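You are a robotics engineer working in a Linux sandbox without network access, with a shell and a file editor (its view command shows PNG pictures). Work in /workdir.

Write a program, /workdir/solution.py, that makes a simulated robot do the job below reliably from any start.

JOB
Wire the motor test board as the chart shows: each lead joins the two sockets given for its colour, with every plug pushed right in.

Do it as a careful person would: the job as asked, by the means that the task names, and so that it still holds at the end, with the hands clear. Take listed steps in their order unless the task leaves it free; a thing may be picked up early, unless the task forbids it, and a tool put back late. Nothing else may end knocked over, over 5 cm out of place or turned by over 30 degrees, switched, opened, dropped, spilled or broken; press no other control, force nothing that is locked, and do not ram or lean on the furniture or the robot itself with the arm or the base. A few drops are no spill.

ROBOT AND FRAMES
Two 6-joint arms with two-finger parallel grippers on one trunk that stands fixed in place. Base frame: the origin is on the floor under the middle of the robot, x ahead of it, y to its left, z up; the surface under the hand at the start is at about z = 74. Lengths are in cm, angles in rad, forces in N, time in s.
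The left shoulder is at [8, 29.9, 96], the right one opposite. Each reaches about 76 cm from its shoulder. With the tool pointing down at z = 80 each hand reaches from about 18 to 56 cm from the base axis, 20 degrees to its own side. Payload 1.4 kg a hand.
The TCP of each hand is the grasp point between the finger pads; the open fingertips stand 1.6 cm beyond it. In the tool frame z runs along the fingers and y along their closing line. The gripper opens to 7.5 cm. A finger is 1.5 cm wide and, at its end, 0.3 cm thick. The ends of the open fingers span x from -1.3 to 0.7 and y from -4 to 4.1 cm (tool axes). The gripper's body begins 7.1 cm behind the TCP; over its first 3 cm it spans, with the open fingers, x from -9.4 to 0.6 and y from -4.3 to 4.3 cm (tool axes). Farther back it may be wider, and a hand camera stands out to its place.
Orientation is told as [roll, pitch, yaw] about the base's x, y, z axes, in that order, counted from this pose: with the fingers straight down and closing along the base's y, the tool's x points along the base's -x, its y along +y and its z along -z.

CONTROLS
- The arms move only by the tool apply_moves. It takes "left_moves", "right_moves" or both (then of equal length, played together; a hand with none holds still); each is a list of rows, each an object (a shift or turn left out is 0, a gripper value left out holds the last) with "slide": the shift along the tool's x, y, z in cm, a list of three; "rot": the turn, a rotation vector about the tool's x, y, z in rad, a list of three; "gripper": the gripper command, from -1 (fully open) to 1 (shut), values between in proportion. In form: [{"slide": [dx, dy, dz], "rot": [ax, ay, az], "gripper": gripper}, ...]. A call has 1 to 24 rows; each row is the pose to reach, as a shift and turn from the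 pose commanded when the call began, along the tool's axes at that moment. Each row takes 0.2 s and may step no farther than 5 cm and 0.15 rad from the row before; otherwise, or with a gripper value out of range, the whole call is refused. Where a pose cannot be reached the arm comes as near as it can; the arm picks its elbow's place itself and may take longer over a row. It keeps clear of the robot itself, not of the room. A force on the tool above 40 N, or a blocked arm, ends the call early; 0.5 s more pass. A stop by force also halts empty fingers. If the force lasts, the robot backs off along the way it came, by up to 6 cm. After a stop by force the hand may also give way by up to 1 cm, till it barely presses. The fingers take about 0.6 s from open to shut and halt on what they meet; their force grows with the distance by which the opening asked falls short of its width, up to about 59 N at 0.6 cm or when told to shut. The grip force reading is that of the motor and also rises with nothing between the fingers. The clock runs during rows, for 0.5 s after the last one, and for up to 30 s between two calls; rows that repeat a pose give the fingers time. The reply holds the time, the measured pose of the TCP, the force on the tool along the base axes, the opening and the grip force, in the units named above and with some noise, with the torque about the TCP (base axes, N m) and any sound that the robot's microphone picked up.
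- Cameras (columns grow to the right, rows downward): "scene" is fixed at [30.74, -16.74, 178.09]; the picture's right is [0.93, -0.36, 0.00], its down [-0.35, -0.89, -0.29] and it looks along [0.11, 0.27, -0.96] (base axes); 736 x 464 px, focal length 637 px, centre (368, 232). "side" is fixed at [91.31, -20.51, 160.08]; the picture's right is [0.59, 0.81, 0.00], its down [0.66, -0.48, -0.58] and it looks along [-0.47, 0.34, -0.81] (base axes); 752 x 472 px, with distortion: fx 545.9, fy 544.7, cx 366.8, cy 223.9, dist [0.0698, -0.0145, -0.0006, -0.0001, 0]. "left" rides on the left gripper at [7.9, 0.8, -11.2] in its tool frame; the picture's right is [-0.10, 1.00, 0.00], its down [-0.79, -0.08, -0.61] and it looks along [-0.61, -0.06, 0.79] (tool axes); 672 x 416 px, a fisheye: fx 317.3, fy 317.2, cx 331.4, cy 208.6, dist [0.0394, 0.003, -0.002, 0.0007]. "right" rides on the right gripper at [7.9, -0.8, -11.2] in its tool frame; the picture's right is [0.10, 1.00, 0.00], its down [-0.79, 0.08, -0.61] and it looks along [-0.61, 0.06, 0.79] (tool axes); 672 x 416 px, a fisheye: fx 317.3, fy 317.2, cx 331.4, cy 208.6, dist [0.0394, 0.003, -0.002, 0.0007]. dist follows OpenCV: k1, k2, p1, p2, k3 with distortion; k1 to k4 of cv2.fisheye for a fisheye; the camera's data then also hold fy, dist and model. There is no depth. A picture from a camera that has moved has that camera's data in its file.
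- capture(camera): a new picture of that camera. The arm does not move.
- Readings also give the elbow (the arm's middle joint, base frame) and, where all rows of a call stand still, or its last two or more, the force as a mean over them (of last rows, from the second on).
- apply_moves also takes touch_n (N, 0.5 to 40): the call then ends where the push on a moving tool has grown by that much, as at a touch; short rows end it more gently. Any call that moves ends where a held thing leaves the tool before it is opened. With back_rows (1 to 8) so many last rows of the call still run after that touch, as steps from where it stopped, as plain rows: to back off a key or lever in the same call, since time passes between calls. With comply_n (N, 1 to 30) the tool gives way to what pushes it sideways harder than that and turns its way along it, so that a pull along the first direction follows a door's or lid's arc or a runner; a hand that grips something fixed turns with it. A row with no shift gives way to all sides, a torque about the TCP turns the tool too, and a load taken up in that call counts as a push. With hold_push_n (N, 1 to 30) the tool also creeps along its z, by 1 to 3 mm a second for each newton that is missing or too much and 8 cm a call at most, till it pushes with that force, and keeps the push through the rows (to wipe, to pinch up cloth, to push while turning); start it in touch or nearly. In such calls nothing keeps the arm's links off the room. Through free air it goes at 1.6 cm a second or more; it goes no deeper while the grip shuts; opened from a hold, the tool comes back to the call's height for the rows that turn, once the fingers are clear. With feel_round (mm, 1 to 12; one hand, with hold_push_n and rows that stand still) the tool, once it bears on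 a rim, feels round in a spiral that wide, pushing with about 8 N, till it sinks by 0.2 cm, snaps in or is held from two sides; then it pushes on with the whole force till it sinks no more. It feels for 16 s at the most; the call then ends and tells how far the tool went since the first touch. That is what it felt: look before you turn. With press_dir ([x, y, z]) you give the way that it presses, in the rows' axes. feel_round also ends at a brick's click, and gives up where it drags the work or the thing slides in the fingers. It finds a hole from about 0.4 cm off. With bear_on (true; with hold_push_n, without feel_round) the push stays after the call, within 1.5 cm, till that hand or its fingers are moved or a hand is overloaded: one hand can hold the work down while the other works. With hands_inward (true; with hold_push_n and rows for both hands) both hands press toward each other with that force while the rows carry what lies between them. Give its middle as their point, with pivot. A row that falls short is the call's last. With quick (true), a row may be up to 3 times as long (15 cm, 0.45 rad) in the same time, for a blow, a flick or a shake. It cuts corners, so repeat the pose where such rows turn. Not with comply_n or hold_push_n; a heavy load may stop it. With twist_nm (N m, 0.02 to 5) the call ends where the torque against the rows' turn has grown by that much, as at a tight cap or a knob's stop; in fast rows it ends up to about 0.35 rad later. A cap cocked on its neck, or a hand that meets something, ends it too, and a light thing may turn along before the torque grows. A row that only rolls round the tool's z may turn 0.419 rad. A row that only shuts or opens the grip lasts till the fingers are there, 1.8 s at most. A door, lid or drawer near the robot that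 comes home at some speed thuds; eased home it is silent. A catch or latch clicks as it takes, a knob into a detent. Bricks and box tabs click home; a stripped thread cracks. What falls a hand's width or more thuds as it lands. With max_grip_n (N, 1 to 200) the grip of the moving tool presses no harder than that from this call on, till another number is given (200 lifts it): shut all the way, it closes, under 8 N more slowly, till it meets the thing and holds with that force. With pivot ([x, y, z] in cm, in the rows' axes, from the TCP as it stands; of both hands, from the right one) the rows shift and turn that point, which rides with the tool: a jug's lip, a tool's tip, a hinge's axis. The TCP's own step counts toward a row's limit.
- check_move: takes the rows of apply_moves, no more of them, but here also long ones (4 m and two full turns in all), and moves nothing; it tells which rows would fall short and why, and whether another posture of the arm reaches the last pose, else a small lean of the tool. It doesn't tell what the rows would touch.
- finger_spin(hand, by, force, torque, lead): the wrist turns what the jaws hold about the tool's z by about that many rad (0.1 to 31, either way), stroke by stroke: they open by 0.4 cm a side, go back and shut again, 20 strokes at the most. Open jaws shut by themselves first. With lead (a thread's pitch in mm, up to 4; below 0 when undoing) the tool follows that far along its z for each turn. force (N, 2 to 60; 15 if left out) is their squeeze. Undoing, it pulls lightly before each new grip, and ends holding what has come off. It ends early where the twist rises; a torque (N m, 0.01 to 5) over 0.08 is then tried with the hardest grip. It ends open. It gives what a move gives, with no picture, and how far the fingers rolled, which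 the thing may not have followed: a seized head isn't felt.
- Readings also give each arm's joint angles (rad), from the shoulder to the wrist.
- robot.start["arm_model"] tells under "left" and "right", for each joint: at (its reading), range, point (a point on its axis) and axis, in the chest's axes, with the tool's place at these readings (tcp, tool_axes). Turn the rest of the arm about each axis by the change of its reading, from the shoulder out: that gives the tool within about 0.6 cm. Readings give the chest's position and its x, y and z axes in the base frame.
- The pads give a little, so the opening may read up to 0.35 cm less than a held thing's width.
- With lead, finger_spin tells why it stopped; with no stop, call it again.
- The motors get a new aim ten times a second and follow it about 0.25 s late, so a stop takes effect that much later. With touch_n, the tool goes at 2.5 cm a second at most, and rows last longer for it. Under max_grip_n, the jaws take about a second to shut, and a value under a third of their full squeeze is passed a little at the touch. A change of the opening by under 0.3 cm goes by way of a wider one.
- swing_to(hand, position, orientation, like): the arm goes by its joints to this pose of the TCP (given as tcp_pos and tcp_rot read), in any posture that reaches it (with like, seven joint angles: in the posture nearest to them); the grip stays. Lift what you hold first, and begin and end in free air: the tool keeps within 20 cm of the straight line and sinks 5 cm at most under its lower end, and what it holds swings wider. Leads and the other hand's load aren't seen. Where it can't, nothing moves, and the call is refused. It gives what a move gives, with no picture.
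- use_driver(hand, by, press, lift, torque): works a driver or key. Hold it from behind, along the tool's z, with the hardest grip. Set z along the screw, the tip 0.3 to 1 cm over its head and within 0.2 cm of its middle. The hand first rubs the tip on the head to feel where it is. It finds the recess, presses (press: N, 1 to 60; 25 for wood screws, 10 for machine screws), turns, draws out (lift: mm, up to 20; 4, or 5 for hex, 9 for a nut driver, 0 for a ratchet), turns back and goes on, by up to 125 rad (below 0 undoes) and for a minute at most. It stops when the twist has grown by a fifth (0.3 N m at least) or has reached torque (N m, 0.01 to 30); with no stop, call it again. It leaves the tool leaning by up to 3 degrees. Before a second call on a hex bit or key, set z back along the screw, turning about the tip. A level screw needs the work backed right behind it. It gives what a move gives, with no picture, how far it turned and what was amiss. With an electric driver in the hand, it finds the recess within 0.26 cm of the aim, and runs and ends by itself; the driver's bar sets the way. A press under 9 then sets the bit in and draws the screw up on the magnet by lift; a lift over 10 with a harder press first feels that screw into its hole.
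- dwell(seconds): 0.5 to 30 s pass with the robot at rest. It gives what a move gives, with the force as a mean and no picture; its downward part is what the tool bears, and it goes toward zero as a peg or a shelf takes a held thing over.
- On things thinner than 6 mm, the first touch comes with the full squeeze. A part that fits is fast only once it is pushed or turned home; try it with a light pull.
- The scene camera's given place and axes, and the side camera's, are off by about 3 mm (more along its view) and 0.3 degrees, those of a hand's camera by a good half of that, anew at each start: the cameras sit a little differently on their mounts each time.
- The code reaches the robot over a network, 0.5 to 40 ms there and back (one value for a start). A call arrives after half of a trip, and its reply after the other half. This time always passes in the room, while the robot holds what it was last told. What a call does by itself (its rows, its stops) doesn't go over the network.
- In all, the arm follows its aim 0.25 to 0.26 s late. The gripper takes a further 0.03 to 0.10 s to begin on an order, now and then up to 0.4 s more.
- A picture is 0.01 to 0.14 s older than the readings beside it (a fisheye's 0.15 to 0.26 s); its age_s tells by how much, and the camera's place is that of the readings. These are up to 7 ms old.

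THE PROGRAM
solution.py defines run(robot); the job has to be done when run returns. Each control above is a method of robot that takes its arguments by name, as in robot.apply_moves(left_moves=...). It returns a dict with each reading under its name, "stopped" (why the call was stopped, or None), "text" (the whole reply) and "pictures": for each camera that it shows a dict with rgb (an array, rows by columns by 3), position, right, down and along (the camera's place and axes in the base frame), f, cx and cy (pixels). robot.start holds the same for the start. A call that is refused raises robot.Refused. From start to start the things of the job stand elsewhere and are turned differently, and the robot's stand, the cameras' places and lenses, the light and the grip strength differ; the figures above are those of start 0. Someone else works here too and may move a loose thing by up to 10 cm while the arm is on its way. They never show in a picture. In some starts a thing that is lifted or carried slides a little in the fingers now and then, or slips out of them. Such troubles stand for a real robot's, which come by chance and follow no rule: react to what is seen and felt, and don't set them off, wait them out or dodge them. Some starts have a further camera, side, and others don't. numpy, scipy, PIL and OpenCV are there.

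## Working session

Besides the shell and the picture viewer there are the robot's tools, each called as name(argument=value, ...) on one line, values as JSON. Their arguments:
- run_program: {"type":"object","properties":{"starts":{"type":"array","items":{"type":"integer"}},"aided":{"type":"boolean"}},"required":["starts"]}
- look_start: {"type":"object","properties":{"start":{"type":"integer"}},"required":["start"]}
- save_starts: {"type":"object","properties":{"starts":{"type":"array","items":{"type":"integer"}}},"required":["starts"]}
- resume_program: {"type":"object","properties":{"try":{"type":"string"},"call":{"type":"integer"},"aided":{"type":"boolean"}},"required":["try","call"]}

Start 0 reads:
time: 0.0
left_tcp_pos: [35.91, 28.79, 95.65]
left_tcp_rot: [-0.004, 0.0, -0.002]
left_force: [0.4, 0.5, 0.8]
left_wrist_torque: [-0.02, -0.01, -0.01]
left_opening: 7.49
left_gripper_force: 0.1
left_joint angles: [0.035, 0.274, 0.0, 1.606, 1.26, 1.567, 0.033]
left_elbow: [15.14, 29.78, 121.34]
right_tcp_pos: [29.65, -40.46, 95.46]
right_tcp_rot: [-0.009, 0.002, -0.002]
right_force: [0.0, -0.5, -0.6]
right_wrist_torque: [-0.03, 0.04, 0.01]
right_opening: 7.48
right_gripper_force: 0.0
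right_joint angles: [-0.353, 0.108, 0.0, 1.813, 1.22, 1.58, -0.351]
right_elbow: [10.63, -31.77, 122.03]
chest position: [0.0, -0.01, 95.98]
chest axes: [[1.0, 0.0, 0.0], [0.0, 1.0, 0.0], [0.0, 0.0, 1.0]]
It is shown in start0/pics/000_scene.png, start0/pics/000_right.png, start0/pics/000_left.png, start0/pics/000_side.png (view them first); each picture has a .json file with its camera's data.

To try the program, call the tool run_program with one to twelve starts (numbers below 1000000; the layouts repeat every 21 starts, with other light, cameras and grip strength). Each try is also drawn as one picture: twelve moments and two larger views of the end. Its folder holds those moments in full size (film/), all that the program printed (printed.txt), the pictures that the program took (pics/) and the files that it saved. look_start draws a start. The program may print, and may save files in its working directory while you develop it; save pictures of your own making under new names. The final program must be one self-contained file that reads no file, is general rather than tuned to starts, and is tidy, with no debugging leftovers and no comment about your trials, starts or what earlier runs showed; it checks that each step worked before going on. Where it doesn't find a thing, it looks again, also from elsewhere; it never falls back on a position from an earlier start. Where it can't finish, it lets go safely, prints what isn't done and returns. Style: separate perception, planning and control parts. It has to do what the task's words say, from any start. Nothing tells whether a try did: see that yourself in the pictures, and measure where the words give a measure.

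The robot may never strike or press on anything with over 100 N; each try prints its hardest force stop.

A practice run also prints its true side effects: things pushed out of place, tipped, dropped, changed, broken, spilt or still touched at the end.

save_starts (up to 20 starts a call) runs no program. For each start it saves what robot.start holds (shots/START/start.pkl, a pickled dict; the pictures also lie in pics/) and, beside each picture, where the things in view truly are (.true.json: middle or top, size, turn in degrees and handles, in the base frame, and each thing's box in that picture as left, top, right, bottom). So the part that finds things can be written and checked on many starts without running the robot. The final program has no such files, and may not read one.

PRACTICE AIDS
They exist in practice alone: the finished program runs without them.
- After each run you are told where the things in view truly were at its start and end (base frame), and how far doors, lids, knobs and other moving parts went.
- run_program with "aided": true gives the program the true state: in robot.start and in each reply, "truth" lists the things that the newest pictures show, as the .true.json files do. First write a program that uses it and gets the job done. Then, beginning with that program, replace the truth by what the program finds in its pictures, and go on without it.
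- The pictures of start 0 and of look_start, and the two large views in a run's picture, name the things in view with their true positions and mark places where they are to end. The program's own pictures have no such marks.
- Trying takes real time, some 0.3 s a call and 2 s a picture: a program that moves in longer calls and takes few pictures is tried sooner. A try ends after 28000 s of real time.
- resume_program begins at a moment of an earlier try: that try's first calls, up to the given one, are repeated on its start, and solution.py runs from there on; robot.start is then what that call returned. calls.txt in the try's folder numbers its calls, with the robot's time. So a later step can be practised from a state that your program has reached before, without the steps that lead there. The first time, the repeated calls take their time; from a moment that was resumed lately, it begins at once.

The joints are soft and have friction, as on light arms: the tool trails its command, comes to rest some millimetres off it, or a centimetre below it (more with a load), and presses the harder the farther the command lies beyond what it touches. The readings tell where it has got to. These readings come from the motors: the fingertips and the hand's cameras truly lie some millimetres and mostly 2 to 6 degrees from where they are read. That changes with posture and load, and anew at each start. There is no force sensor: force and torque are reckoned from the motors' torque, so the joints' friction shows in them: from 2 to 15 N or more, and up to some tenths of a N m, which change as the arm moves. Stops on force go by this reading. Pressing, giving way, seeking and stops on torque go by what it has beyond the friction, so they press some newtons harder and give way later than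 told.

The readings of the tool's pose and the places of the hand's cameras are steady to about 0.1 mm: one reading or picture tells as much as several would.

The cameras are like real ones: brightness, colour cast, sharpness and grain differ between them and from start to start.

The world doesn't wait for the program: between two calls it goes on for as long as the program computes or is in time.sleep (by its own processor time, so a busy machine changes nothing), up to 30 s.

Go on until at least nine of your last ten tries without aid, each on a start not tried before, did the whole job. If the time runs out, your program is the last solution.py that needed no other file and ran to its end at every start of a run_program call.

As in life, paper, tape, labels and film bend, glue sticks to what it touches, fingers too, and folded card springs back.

```bash
cd /workdir; ls -laR . | head -50; for f in start0/pics/*.json; do echo $f; cat $f; echo; done; nproc; free -g; python3 -c "import cv2, scipy, numpy, sys; print(cv2.__version__, scipy.__version__, numpy.__version__, sys.version)"; pip list 2>/dev/null
```

```text
.:
total 16
drwxr-xr-x  4 agent agent 4096 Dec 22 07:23 .
drwxr-xr-x 22 root  root  4096 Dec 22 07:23 ..
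drwxr-xr-x  2 agent agent 4096 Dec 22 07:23 pics
drwxr-xr-x  3 agent agent 4096 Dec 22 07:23 start0

./pics:
total 8
drwxr-xr-x 2 agent agent 4096 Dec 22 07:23 .
drwxr-xr-x 4 agent agent 4096 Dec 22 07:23 ..

./start0:
total 12
drwxr-xr-x 3 agent agent 4096 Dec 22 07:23 .
drwxr-xr-x 4 agent agent 4096 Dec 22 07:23 ..
drwxr-xr-x 2 agent agent 4096 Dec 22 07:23 pics

./start0/pics:
total 1900
drwxr-xr-x 2 agent agent   4096 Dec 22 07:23 .
drwxr-xr-x 3 agent agent   4096 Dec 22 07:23 ..
-rw-r--r-- 1 agent agent    268 Jan  1  1970 000_left.json
-rw-r--r-- 1 agent agent 381803 Jan  1  1970 000_left.png
-rw-r--r-- 1 agent agent    271 Jan  1  1970 000_right.json
-rw-r--r-- 1 agent agent 405722 Jan  1  1970 000_right.png
-rw-r--r-- 1 agent agent    195 Jan  1  1970 000_scene.json
-rw-r--r-- 1 agent agent 562430 Jan  1  1970 000_scene.png
-rw-r--r-- 1 agent agent    275 Jan  1  1970 000_side.json
-rw-r--r-- 1 agent agent 560971 Jan  1  1970 000_side.png
start0/pics/000_left.json
{"position": [27.99, 29.6, 106.89], "right": [0.0987, 0.9951, -0.003], "down": [0.7864, -0.0761, 0.613], "along": [0.6098, -0.063, -0.7901], "f": 317.3, "cx": 331.4, "cy": 208.6, "fy": 317.2, "dist": [0.0394, 0.003, -0.002, 0.0007], "model": "fisheye", "age_s": 0.182}
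start0/pics/000_right.json
{"position": [21.76, -41.14, 106.74], "right": [-0.096, 0.9954, -0.0093], "down": [0.7884, 0.0818, 0.6096], "along": [0.6075, 0.0512, -0.7927], "f": 317.3, "cx": 331.4, "cy": 208.6, "fy": 317.2, "dist": [0.0394, 0.003, -0.002, 0.0007], "model": "fisheye", "age_s": 0.171}
start0/pics/000_scene.json
{"position": [30.74, -16.74, 178.09], "right": [0.9317, -0.3634, 0.0], "down": [-0.3473, -0.8906, -0.2936], "along": [0.1067, 0.2735, -0.9559], "f": 637.4, "cx": 368.0, "cy": 232.0, "age_s": 0.1}
start0/pics/000_side.json
{"position": [91.31, -20.51, 160.08], "right": [0.591, 0.8066, 0.0], "down": [0.6556, -0.4804, -0.5826], "along": [-0.4699, 0.3443, -0.8128], "f": 545.9, "cx": 366.8, "cy": 223.9, "fy": 544.7, "dist": [0.0698, -0.0145, -0.0006, -0.0001, 0], "model": "radial", "age_s": 0.086}
2
               total        used        free      shared  buff/cache   available
Mem:               3           0           3           0           0           3
Swap:              0           0           0
4.12.0 1.16.1 2.3.5 3.13.15 (main, Aug  5 2026, 12:25:43) [GCC 15.3.0]
```

View /workdir/start0/pics/000_scene.png

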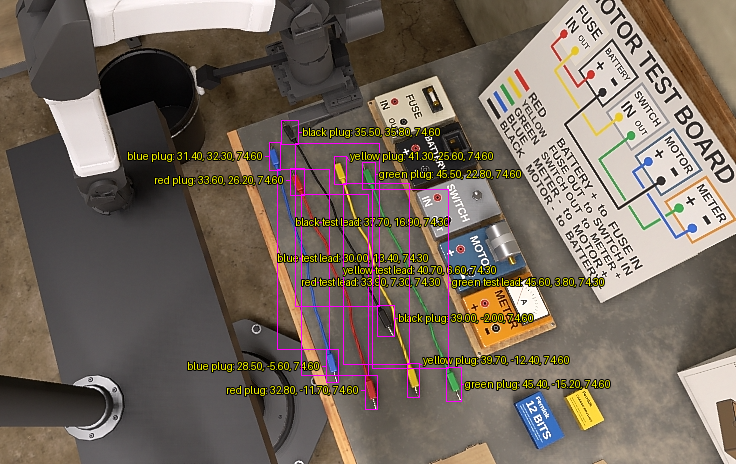

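View /workdir/start0/pics/000_right.png

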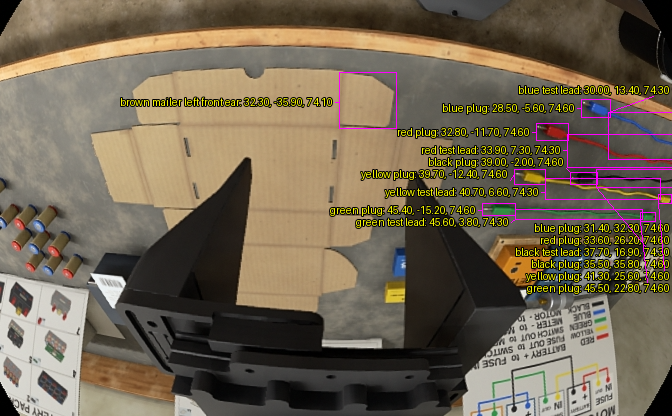

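View /workdir/start0/pics/000_left.png

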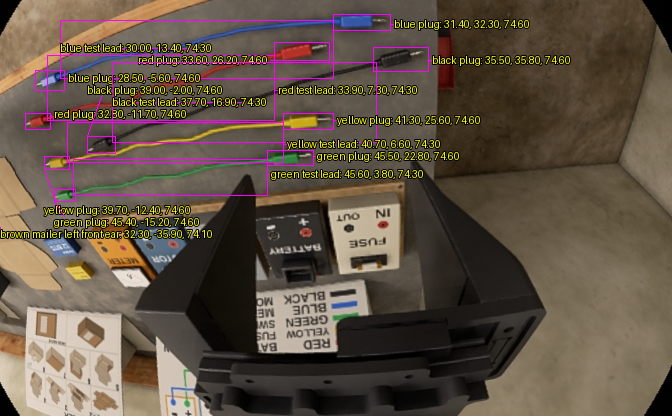

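View /workdir/start0/pics/000_side.png

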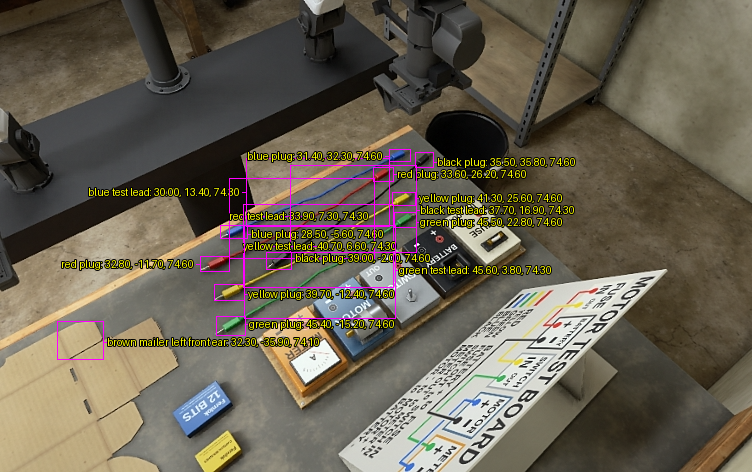

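save_starts(starts=[0,1,2,3,4,5,6,7,8,9,10,11,12,13,14,15,16,17,18,19])

```text
shots/0: start.pkl, pics/000_scene.true.json, pics/000_right.true.json, pics/000_left.true.json, pics/000_side.true.json
shots/1: start.pkl, pics/000_scene.true.json, pics/000_right.true.json, pics/000_left.true.json, pics/000_side.true.json
shots/2: start.pkl, pics/000_scene.true.json, pics/000_right.true.json, pics/000_left.true.json, pics/000_side.true.json
shots/3: start.pkl, pics/000_scene.true.json, pics/000_right.true.json, pics/000_left.true.json, pics/000_side.true.json
shots/4: start.pkl, pics/000_scene.true.json, pics/000_right.true.json, pics/000_left.true.json, pics/000_side.true.json
shots/5: start.pkl, pics/000_scene.true.json, pics/000_right.true.json, pics/000_left.true.json, pics/000_side.true.json
shots/6: start.pkl, pics/000_scene.true.json, pics/000_right.true.json, pics/000_left.true.json, pics/000_side.true.json
shots/7: start.pkl, pics/000_scene.true.json, pics/000_right.true.json, pics/000_left.true.json, pics/000_side.true.json
shots/8: start.pkl, pics/000_scene.true.json, pics/000_right.true.json, pics/000_left.true.json, pics/000_side.true.json
shots/9: start.pkl, pics/000_scene.true.json, pics/000_right.true.json, pics/000_left.true.json, pics/000_side.true.json
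shots/10: start.pkl, pics/000_scene.true.json, pics/000_right.true.json, pics/000_left.true.json, pics/000_side.true.json
shots/11: start.pkl, pics/000_scene.true.json, pics/000_right.true.json, pics/000_left.true.json, pics/000_side.true.json
shots/12: start.pkl, pics/000_scene.true.json, pics/000_right.true.json, pics/000_left.true.json, pics/000_side.true.json
shots/13: start.pkl, pics/000_scene.true.json, pics/000_right.true.json, pics/000_left.true.json, pics/000_side.true.json
shots/14: start.pkl, pics/000_scene.true.json, pics/000_right.true.json, pics/000_left.true.json, pics/000_side.true.json
shots/15: start.pkl, pics/000_scene.true.json, pics/000_right.true.json, pics/000_left.true.json, pics/000_side.true.json
shots/16: start.pkl, pics/000_scene.true.json, pics/000_right.true.json, pics/000_left.true.json, pics/000_side.true.json
shots/17: start.pkl, pics/000_scene.true.json, pics/000_right.true.json, pics/000_left.true.json, pics/000_side.true.json
shots/18: start.pkl, pics/000_scene.true.json, pics/000_right.true.json, pics/000_left.true.json, pics/000_side.true.json
shots/19: start.pkl, pics/000_scene.true.json, pics/000_right.true.json, pics/000_left.true.json, pics/000_side.true.json
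```

```bash
cd /workdir; ls -R . | head -60
```

```text
.:
pics
shots
start0

./pics:

./shots:
0
1
10
11
12
13
14
15
16
17
18
19
2
3
4
5
6
7
8
9

./shots/0:
pics
start.pkl

./shots/0/pics:
000_left.json
000_left.png
000_left.true.json
000_right.json
000_right.png
000_right.true.json
000_scene.json
000_scene.png
000_scene.true.json
000_side.json
000_side.png
000_side.true.json

./shots/1:
pics
start.pkl

./shots/1/pics:
000_left.json
000_left.png
000_left.true.json
000_right.json
000_right.png
000_right.true.json
000_scene.json
000_scene.png
```

```bash
cd /workdir; cat shots/0/pics/000_scene.true.json; echo; python3 -c "
import pickle
d=pickle.load(open('shots/0/start.pkl','rb'))
for k,v in d.items():
    if k=='pictures':
        for c,p in v.items(): print(c,{a:(b if a!='rgb' else b.shape) for a,b in p.items()})
    else: print(k,v)
"
```

```text
{"time_s": 0.0, "things": [{"name": "blue test lead", "centre": [30.0, 13.4, 74.3], "corners": [[28.7, -3.1, 74.6], [28.7, -3.1, 74.6], [31.2, 29.8, 74.6], [31.2, 29.8, 74.6]], "top_z": 74.6, "box": [277, 169, 329, 349]}, {"name": "blue plug", "centre": [31.4, 32.3, 74.6], "size": [1.2, 1.2, 5.4], "yaw": -92.0, "tilt": 90, "foot_top_z": [74.0, 75.2], "box": [269, 142, 280, 170]}, {"name": "blue plug", "centre": [28.5, -5.6, 74.6], "size": [1.2, 1.2, 5.4], "yaw": -152.0, "tilt": 90, "foot_top_z": [74.0, 75.2], "box": [326, 349, 338, 382]}, {"name": "red test lead", "centre": [33.9, 7.3, 74.3], "corners": [[33.7, 23.7, 74.6], [33.0, -9.2, 74.6], [33.0, -9.2, 74.6], [33.7, 23.7, 74.6]], "top_z": 74.6, "box": [301, 194, 368, 375]}, {"name": "red plug", "centre": [33.6, 26.2, 74.6], "size": [1.2, 1.2, 5.4], "yaw": -66.0, "tilt": 90, "foot_top_z": [74.0, 75.2], "box": [290, 168, 304, 195]}, {"name": "red plug", "centre": [32.8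, -11.7, 74.6], "size": [1.2, 1.2, 5.4], "yaw": -111.0, "tilt": 90, "foot_top_z": [74.0, 75.2], "box": [365, 375, 377, 409]}, {"name": "black test lead", "centre": [37.7, 16.9, 74.3], "corners": [[35.9, 33.3, 74.6], [38.8, 0.5, 74.6], [38.8, 0.5, 74.6], [35.9, 33.3, 74.6]], "top_z": 74.6, "box": [295, 143, 379, 306]}, {"name": "black plug", "centre": [35.5, 35.8, 74.6], "size": [1.2, 1.2, 5.4], "yaw": -68.0, "tilt": 90, "foot_top_z": [74.0, 75.2], "box": [281, 120, 298, 144]}, {"name": "black plug", "centre": [39.0, -2.0, 74.6], "size": [1.2, 1.2, 5.4], "yaw": -84.0, "tilt": 90, "foot_top_z": [74.0, 75.2], "box": [377, 305, 394, 336]}, {"name": "yellow test lead", "centre": [40.7, 6.6, 74.3], "corners": [[39.9, -9.9, 74.6], [39.9, -9.9, 74.6], [41.2, 23.1, 74.6], [41.2, 23.1, 74.6]], "top_z": 74.6, "box": [343, 183, 409, 364]}, {"name": "yellow plug", "centre": [41.3, 25.6, 74.6], "size": [1.2, 1.2, 5.4], "yaw": -89.0, "tilt": 90, "foot_top_z": [74.0, 75.2], "box": [334, 156, 346, 184]}, {"name": "yellow plug", "centre": [39.7, -12.4, 74.6], "size": [1.2, 1.2, 5.4], "yaw": -101.0, "tilt": 90, "foot_top_z": [74.0, 75.2], "box": [407, 363, 419, 397]}, {"name": "green test lead", "centre": [45.6, 3.8, 74.3], "corners": [[45.5, 20.3, 74.6], [45.4, -12.7, 74.6], [45.4, -12.7, 74.6], [45.5, 20.3, 74.6]], "top_z": 74.6, "box": [372, 189, 448, 368]}, {"name": "green plug", "centre": [45.5, 22.8, 74.6], "size": [1.2, 1.2, 5.4], "yaw": -62.0, "tilt": 90, "foot_top_z": [74.0, 75.2], "box": [362, 162, 375, 189]}, {"name": "green plug", "centre": [45.4, -15.2, 74.6], "size": [1.2, 1.2, 5.4], "yaw": -92.0, "tilt": 90, "foot_top_z": [74.0, 75.2], "box": [446, 367, 461, 401]}, {"name": "brown mailer left front ear", "centre": [32.3, -35.9, 74.1], "handles": [[32.7, -33.8, 74.1]], "moves":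 "turns", "axis": [1.0, 0.0, 0.0], "pivot": [32.1, -38.5, 74.1], "now": -0.0, "shut_open": [90.0, 0.0]}]}
stopped None
text time: 0.0
left_tcp_pos: [35.91, 28.79, 95.65]
left_tcp_rot: [-0.004, 0.0, -0.002]
left_force: [0.4, 0.5, 0.8]
left_wrist_torque: [-0.02, -0.01, -0.01]
left_opening: 7.49
left_gripper_force: 0.1
left_joint angles: [0.035, 0.274, 0.0, 1.606, 1.26, 1.567, 0.033]
left_elbow: [15.14, 29.78, 121.34]
right_tcp_pos: [29.65, -40.46, 95.46]
right_tcp_rot: [-0.009, 0.002, -0.002]
right_force: [0.0, -0.5, -0.6]
right_wrist_torque: [-0.03, 0.04, 0.01]
right_opening: 7.48
right_gripper_force: 0.0
right_joint angles: [-0.353, 0.108, 0.0, 1.813, 1.22, 1.58, -0.351]
right_elbow: [10.63, -31.77, 122.03]
chest position: [0.0, -0.01, 95.98]
chest axes: [[1.0, 0.0, 0.0], [0.0, 1.0, 0.0], [0.0, 0.0, 1.0]]
time 0.0
left_tcp_pos [35.91, 28.79, 95.65]
left_tcp_rot [-0.004, 0.0, -0.002]
left_force [0.4, 0.5, 0.8]
left_wrist_torque [-0.02, -0.01, -0.01]
left_opening 7.49
left_gripper_force 0.1
left_joint angles [0.035, 0.274, 0.0, 1.606, 1.26, 1.567, 0.033]
left_elbow [15.14, 29.78, 121.34]
right_tcp_pos [29.65, -40.46, 95.46]
right_tcp_rot [-0.009, 0.002, -0.002]
right_force [0.0, -0.5, -0.6]
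right_wrist_torque [-0.03, 0.04, 0.01]
right_opening 7.48
right_gripper_force 0.0
right_joint angles [-0.353, 0.108, 0.0, 1.813, 1.22, 1.58, -0.351]
right_elbow [10.63, -31.77, 122.03]
chest position [0.0, -0.01, 95.98]
chest axes [[1.0, 0.0, 0.0], [0.0, 1.0, 0.0], [0.0, 0.0, 1.0]]
scene {'position': array([ 30.74, -16.74, 178.09]), 'right': array([ 0.9317, -0.3634,  0.    ]), 'down': array([-0.3473, -0.8906, -0.2936]), 'along': array([ 0.1067,  0.2735, -0.9559]), 'f': 637.4, 'cx': 368.0, 'cy': 232.0, 'age_s': 0.1, 'rgb': (464, 736, 3)}
right {'position': array([ 21.76, -41.14, 106.74]), 'right': array([-0.096 ,  0.9954, -0.0093]), 'down': array([0.7884, 0.0818, 0.6096]), 'along': array([ 0.6075,  0.0512, -0.7927]), 'f': 317.3, 'cx': 331.4, 'cy': 208.6, 'fy': 317.2, 'dist': array([ 0.0394,  0.003 , -0.002 ,  0.0007]), 'model': 'fisheye', 'age_s': 0.171, 'rgb': (416, 672, 3)}
left {'position': array([ 27.99,  29.6 , 106.89]), 'right': array([ 0.0987,  0.9951, -0.003 ]), 'down': array([ 0.7864, -0.0761,  0.613 ]), 'along': array([ 0.6098, -0.063 , -0.7901]), 'f': 317.3, 'cx': 331.4, 'cy': 208.6, 'fy': 317.2, 'dist': array([ 0.0394,  0.003 , -0.002 ,  0.0007]), 'model': 'fisheye', 'age_s': 0.182, 'rgb': (416, 672, 3)}
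side {'position': array([ 91.31, -20.51, 160.08]), 'right': array([0.591 , 0.8066, 0.    ]), 'down': array([ 0.6556, -0.4804, -0.5826]), 'along': array([-0.4699,  0.3443, -0.8128]), 'f': 545.9, 'cx': 366.8, 'cy': 223.9, 'fy': 544.7, 'dist': array([ 0.0698, -0.0145, -0.0006, -0.0001,  0.    ]), 'model': 'radial', 'age_s': 0.086, 'rgb': (472, 752, 3)}
arm_model {'left': {'at': [0.03473, 0.27402, 0.0, 1.60605, 1.26048, 1.56783, 0.03334], 'range': [[-2.58309, 3.01942], [-1.53589, 2.05949], [0.0, 0.0], [0.03491, 3.05433], [-1.53589, 1.53589], [0.03491, 3.10669], [-2.05949, 2.05949]], 'point': [[6.0, 30.0, -4.09], [8.0, 29.93, 0.0], [8.0, 29.93, 0.0], [15.14, 29.68, 25.41], [40.29, 28.8, 23.67], [44.24, 28.67, 16.27], [40.3, 28.8, 12.74]], 'axis': [[0.0, 0.0, -1.0], [0.0348, 0.9994, 0.0], [0.0, 0.0, 0.0], [0.0348, 0.9994, 0.0], [0.0348, 0.9994, 0.0], [0.9994, -0.0348, 0.001], [-0.0008, 0.0029, 1.0]], 'slides': [False, False, False, False, False, False, False], 'tcp': [35.91, 28.76, -0.36], 'tool_axes': [[-1.0, 0.0014, -0.0009], [0.0014, 1.0, -0.0029], [0.0008, -0.0029, -1.0]]}, 'right': {'at': [-0.35203, 0.10751, 0.0, 1.81375, 1.21911, 1.58022, -0.35029], 'range': [[-2.58309, 3.01942], [-1.53589, 2.05949], [0.0, 0.0], [0.03491, 3.05433], [-1.53589, 1.53589], [0.03491, 3.10669], [-2.05949, 2.05949]], 'point': [[6.0, -30.0, -4.09], [7.88, -30.69, 0.0], [7.88, -30.69, 0.0], [10.54, -31.66, 26.25], [34.07, -40.31, 23.47], [37.79, -41.68, 16.08], [34.07, -40.35, 12.54]], 'axis': [[0.0, 0.0, 1.0], [0.3449, 0.9386, 0.0], [0.0, 0.0, 0.0], [0.3449, 0.9386, 0.0], [0.3449, 0.9386, 0.0], [-0.9386, 0.3449, -0.0012], [-0.0021, -0.0092, -1.0]], 'slides': [False, False, False, False, False, False, False], 'tcp': [29.64, -40.46, -0.55], 'tool_axes': [[-1.0, 0.0019, 0.0021], [0.0019, 1.0, -0.0093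], [-0.0021, -0.0092, -1.0]]}}
```

View /workdir/shots/0/pics/000_scene.png

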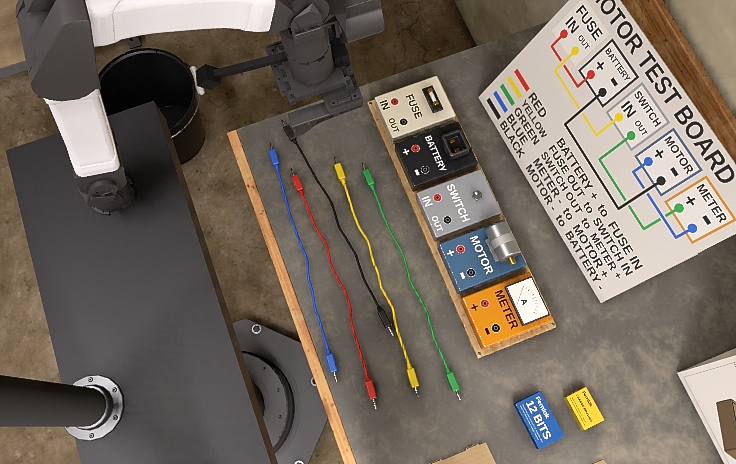

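```bash
cd /workdir; mkdir -p v; python3 -c "
import cv2, numpy as np
for g in range(5):
    ims=[cv2.imread(f'shots/{i}/pics/000_scene.png') for i in range(g*4,g*4+4)]
    print([im.shape for im in ims])
    ims=[cv2.copyMakeBorder(im,0,520-im.shape[0],0,800-im.shape[1],0) for im in ims]
    cv2.imwrite(f'v/scenes{g}.png',np.vstack([np.hstack(ims[:2]),np.hstack(ims[2:])]))
"
```

```text
[(464, 736, 3), (464, 736, 3), (464, 736, 3), (464, 736, 3)]
[(464, 736, 3), (464, 736, 3), (464, 736, 3), (464, 736, 3)]
[(464, 736, 3), (464, 736, 3), (464, 736, 3), (464, 736, 3)]
[(464, 736, 3), (464, 736, 3), (464, 736, 3), (464, 736, 3)]
[(464, 736, 3), (464, 736, 3), (464, 736, 3), (464, 736, 3)]
```

View /workdir/v/scenes0.png

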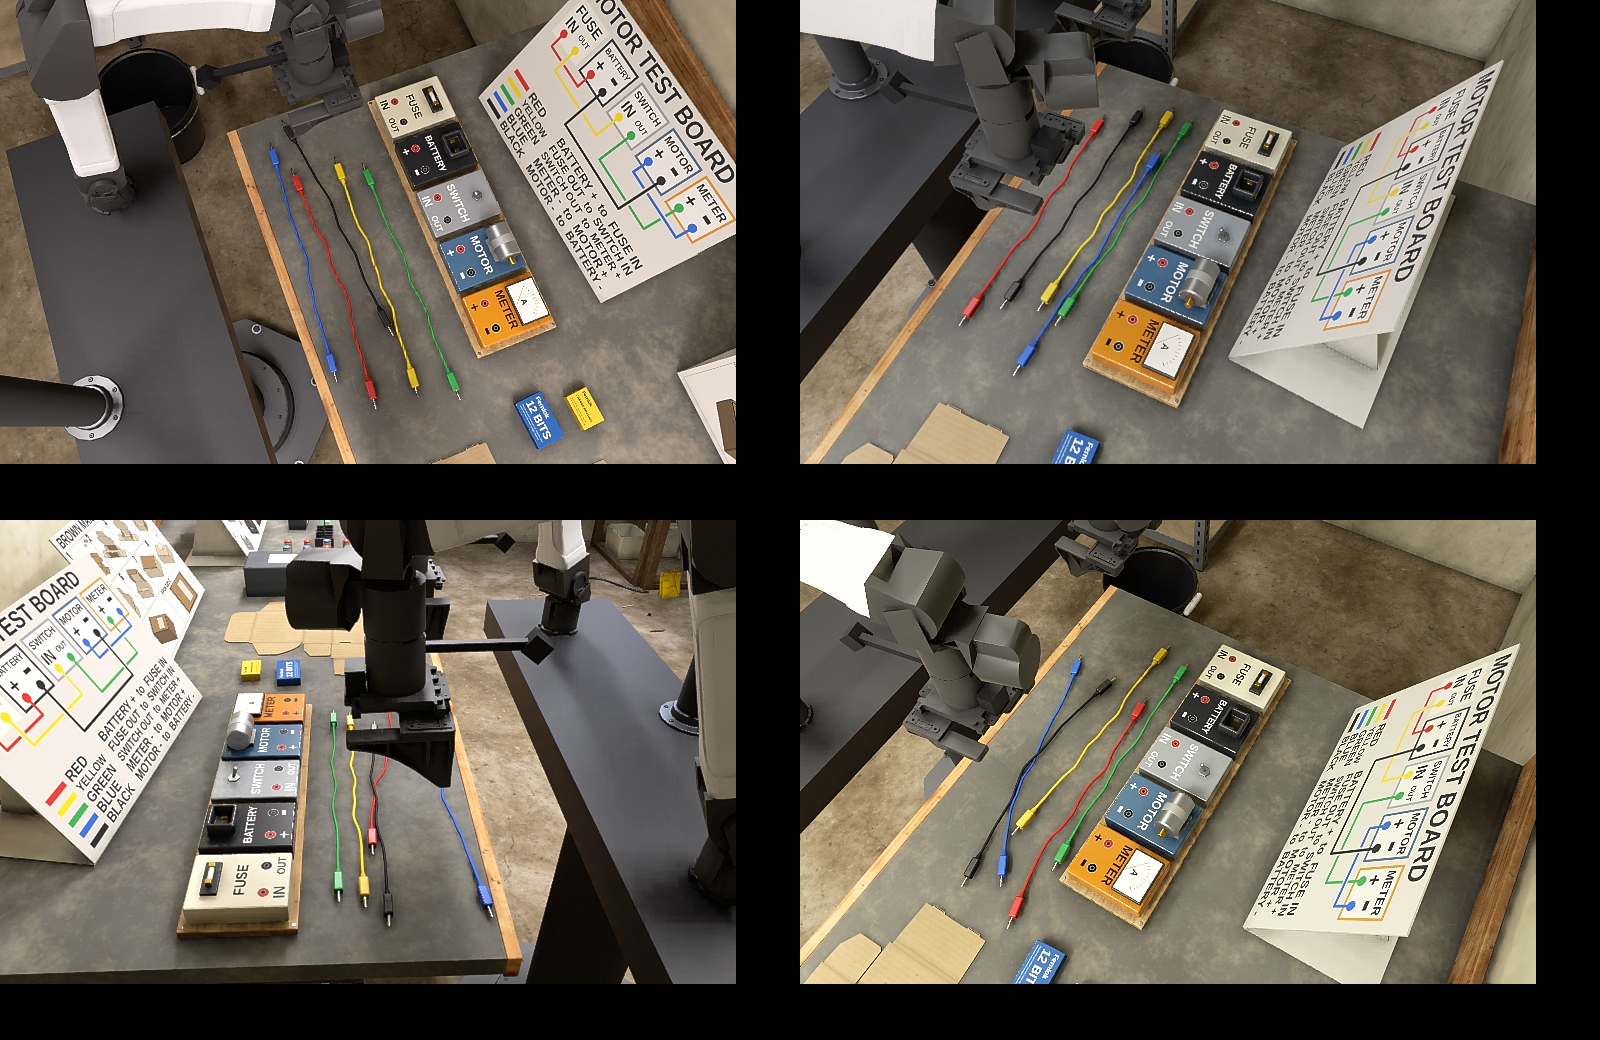

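View /workdir/v/scenes1.png

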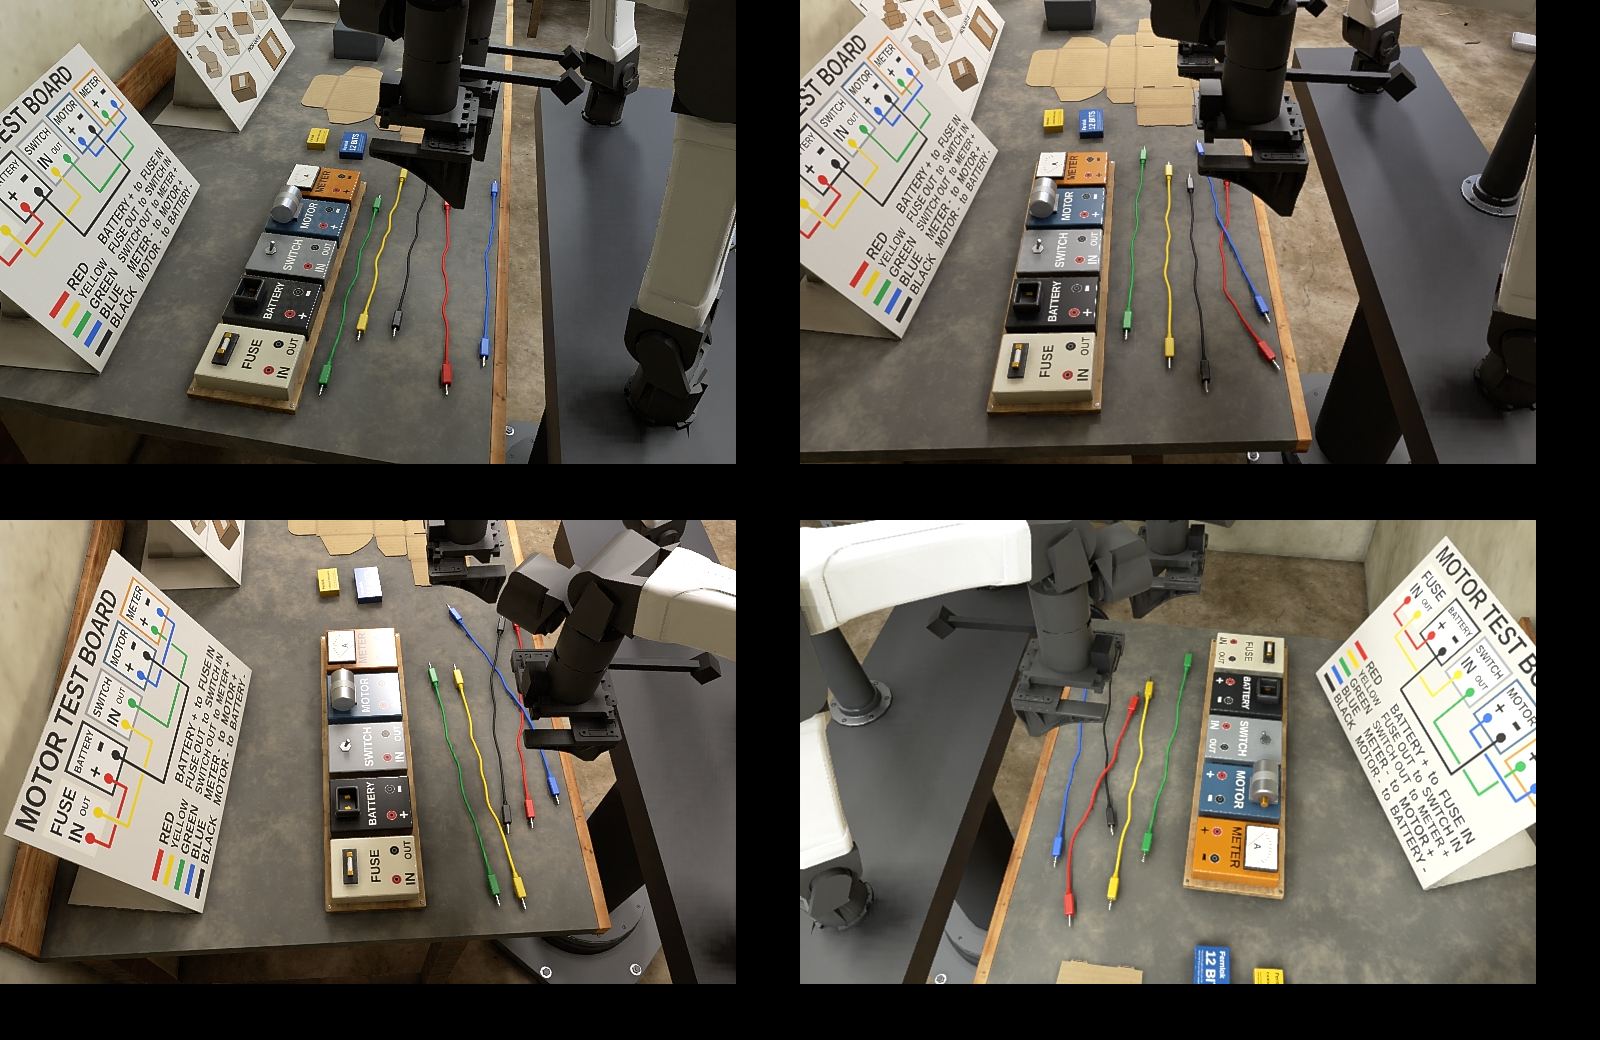

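View /workdir/v/scenes2.png

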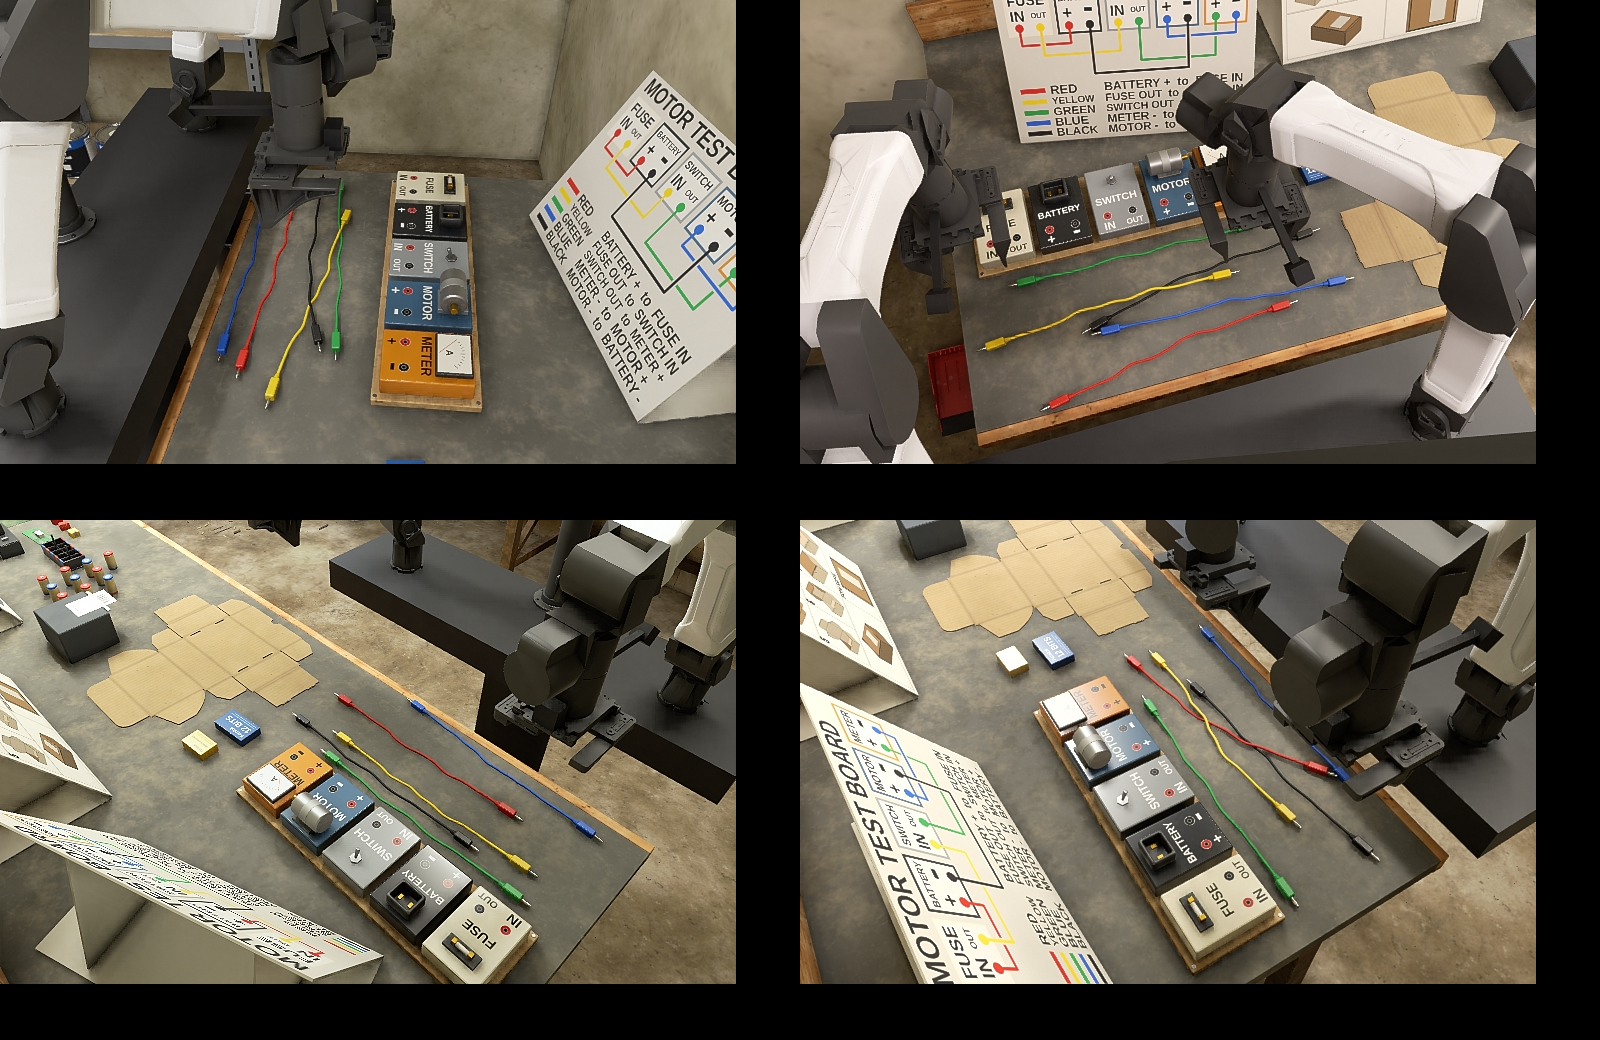

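View /workdir/v/scenes3.png

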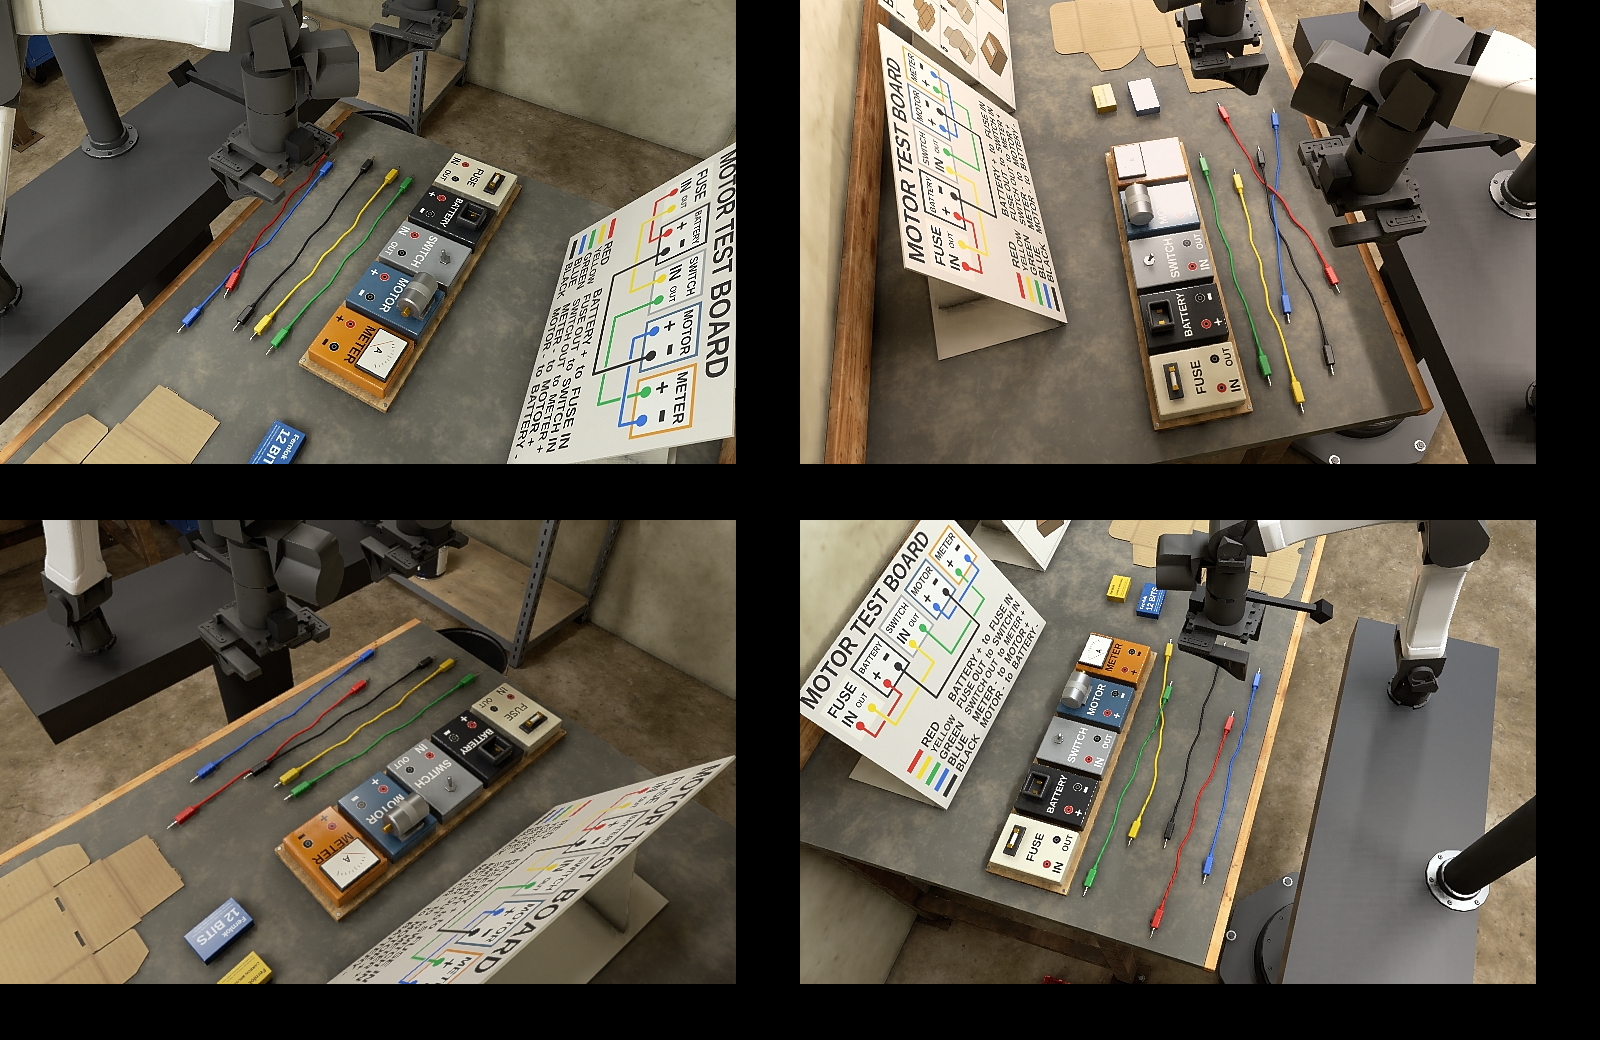

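View /workdir/v/scenes4.png

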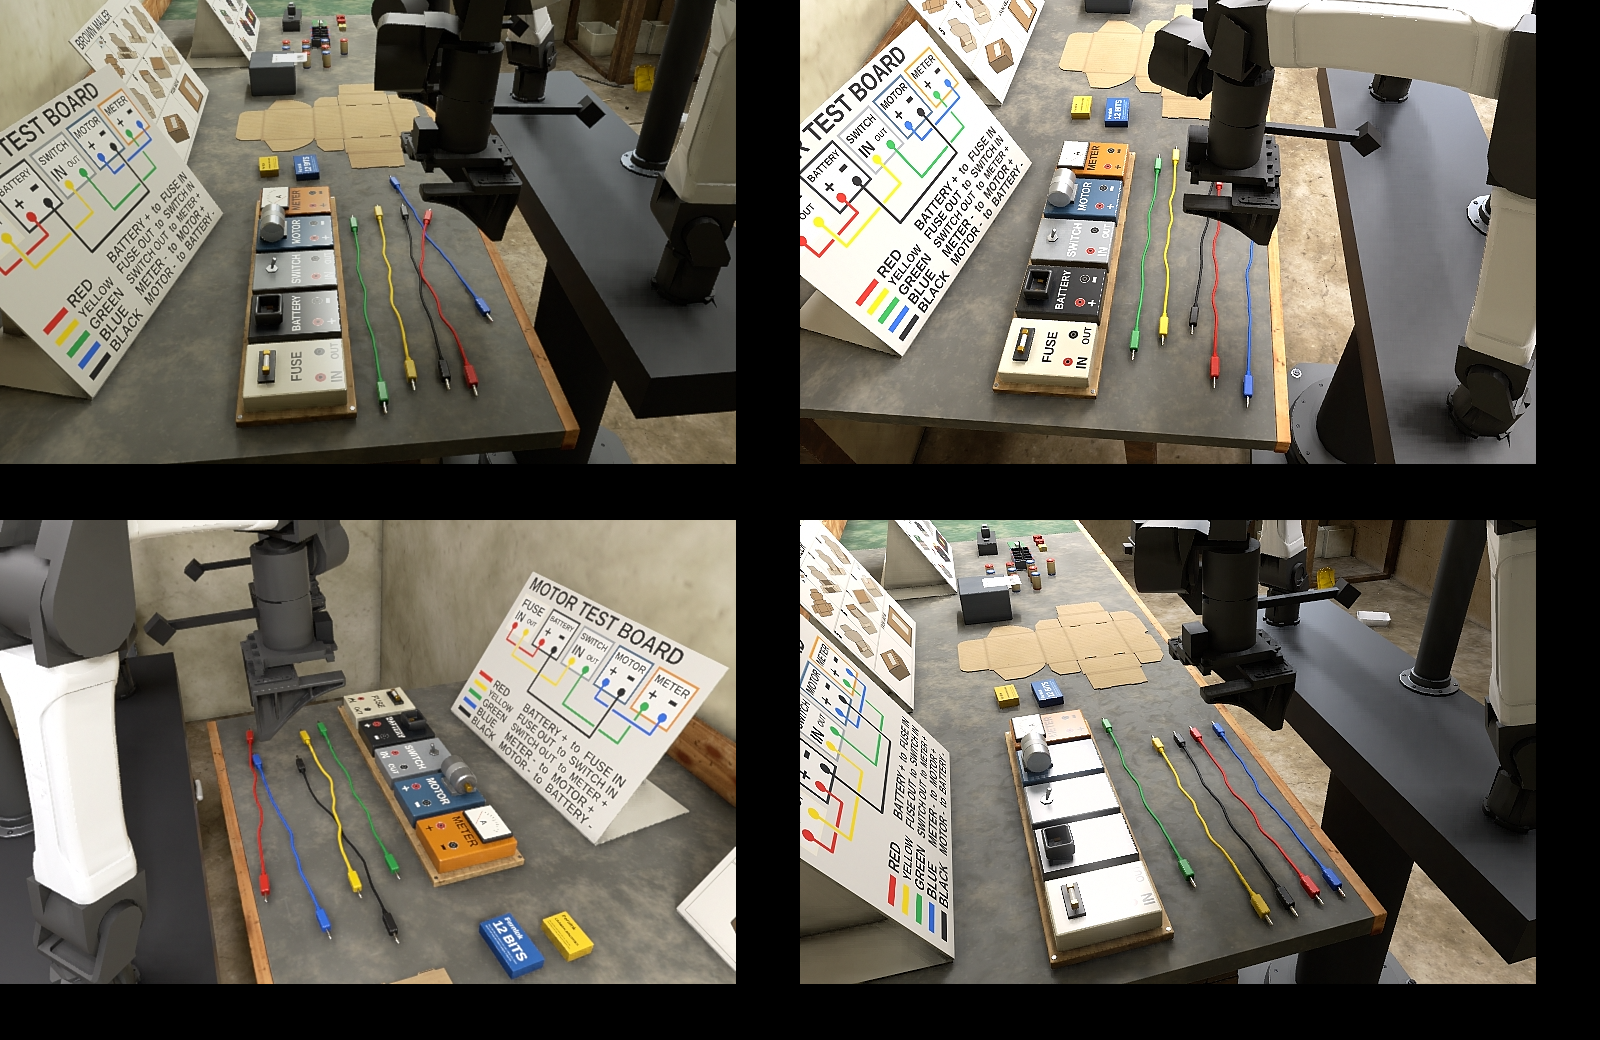

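save_starts(starts=[20,21,22,23,24,25,26,27,28,29,30,31,32,33,34,35,36,37,38,39])

```text
shots/20: start.pkl, pics/000_scene.true.json, pics/000_right.true.json, pics/000_left.true.json, pics/000_side.true.json
shots/21: start.pkl, pics/000_scene.true.json, pics/000_right.true.json, pics/000_left.true.json, pics/000_side.true.json
shots/22: start.pkl, pics/000_scene.true.json, pics/000_right.true.json, pics/000_left.true.json, pics/000_side.true.json
shots/23: start.pkl, pics/000_scene.true.json, pics/000_right.true.json, pics/000_left.true.json, pics/000_side.true.json
shots/24: start.pkl, pics/000_scene.true.json, pics/000_right.true.json, pics/000_left.true.json, pics/000_side.true.json
shots/25: start.pkl, pics/000_scene.true.json, pics/000_right.true.json, pics/000_left.true.json, pics/000_side.true.json
shots/26: start.pkl, pics/000_scene.true.json, pics/000_right.true.json, pics/000_left.true.json, pics/000_side.true.json
shots/27: start.pkl, pics/000_scene.true.json, pics/000_right.true.json, pics/000_left.true.json, pics/000_side.true.json
shots/28: start.pkl, pics/000_scene.true.json, pics/000_right.true.json, pics/000_left.true.json, pics/000_side.true.json
shots/29: start.pkl, pics/000_scene.true.json, pics/000_right.true.json, pics/000_left.true.json, pics/000_side.true.json
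shots/30: start.pkl, pics/000_scene.true.json, pics/000_right.true.json, pics/000_left.true.json, pics/000_side.true.json
shots/31: start.pkl, pics/000_scene.true.json, pics/000_right.true.json, pics/000_left.true.json, pics/000_side.true.json
shots/32: start.pkl, pics/000_scene.true.json, pics/000_right.true.json, pics/000_left.true.json, pics/000_side.true.json
shots/33: start.pkl, pics/000_scene.true.json, pics/000_right.true.json, pics/000_left.true.json, pics/000_side.true.json
shots/34: start.pkl, pics/000_scene.true.json, pics/000_right.true.json, pics/000_left.true.json, pics/000_side.true.json
shots/35: start.pkl, pics/000_scene.true.json, pics/000_right.true.json, pics/000_left.true.json, pics/000_side.true.json
shots/36: start.pkl, pics/000_scene.true.json, pics/000_right.true.json, pics/000_left.true.json, pics/000_side.true.json
shots/37: start.pkl, pics/000_scene.true.json, pics/000_right.true.json, pics/000_left.true.json, pics/000_side.true.json
shots/38: start.pkl, pics/000_scene.true.json, pics/000_right.true.json, pics/000_left.true.json, pics/000_side.true.json
shots/39: start.pkl, pics/000_scene.true.json, pics/000_right.true.json, pics/000_left.true.json, pics/000_side.true.json
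```

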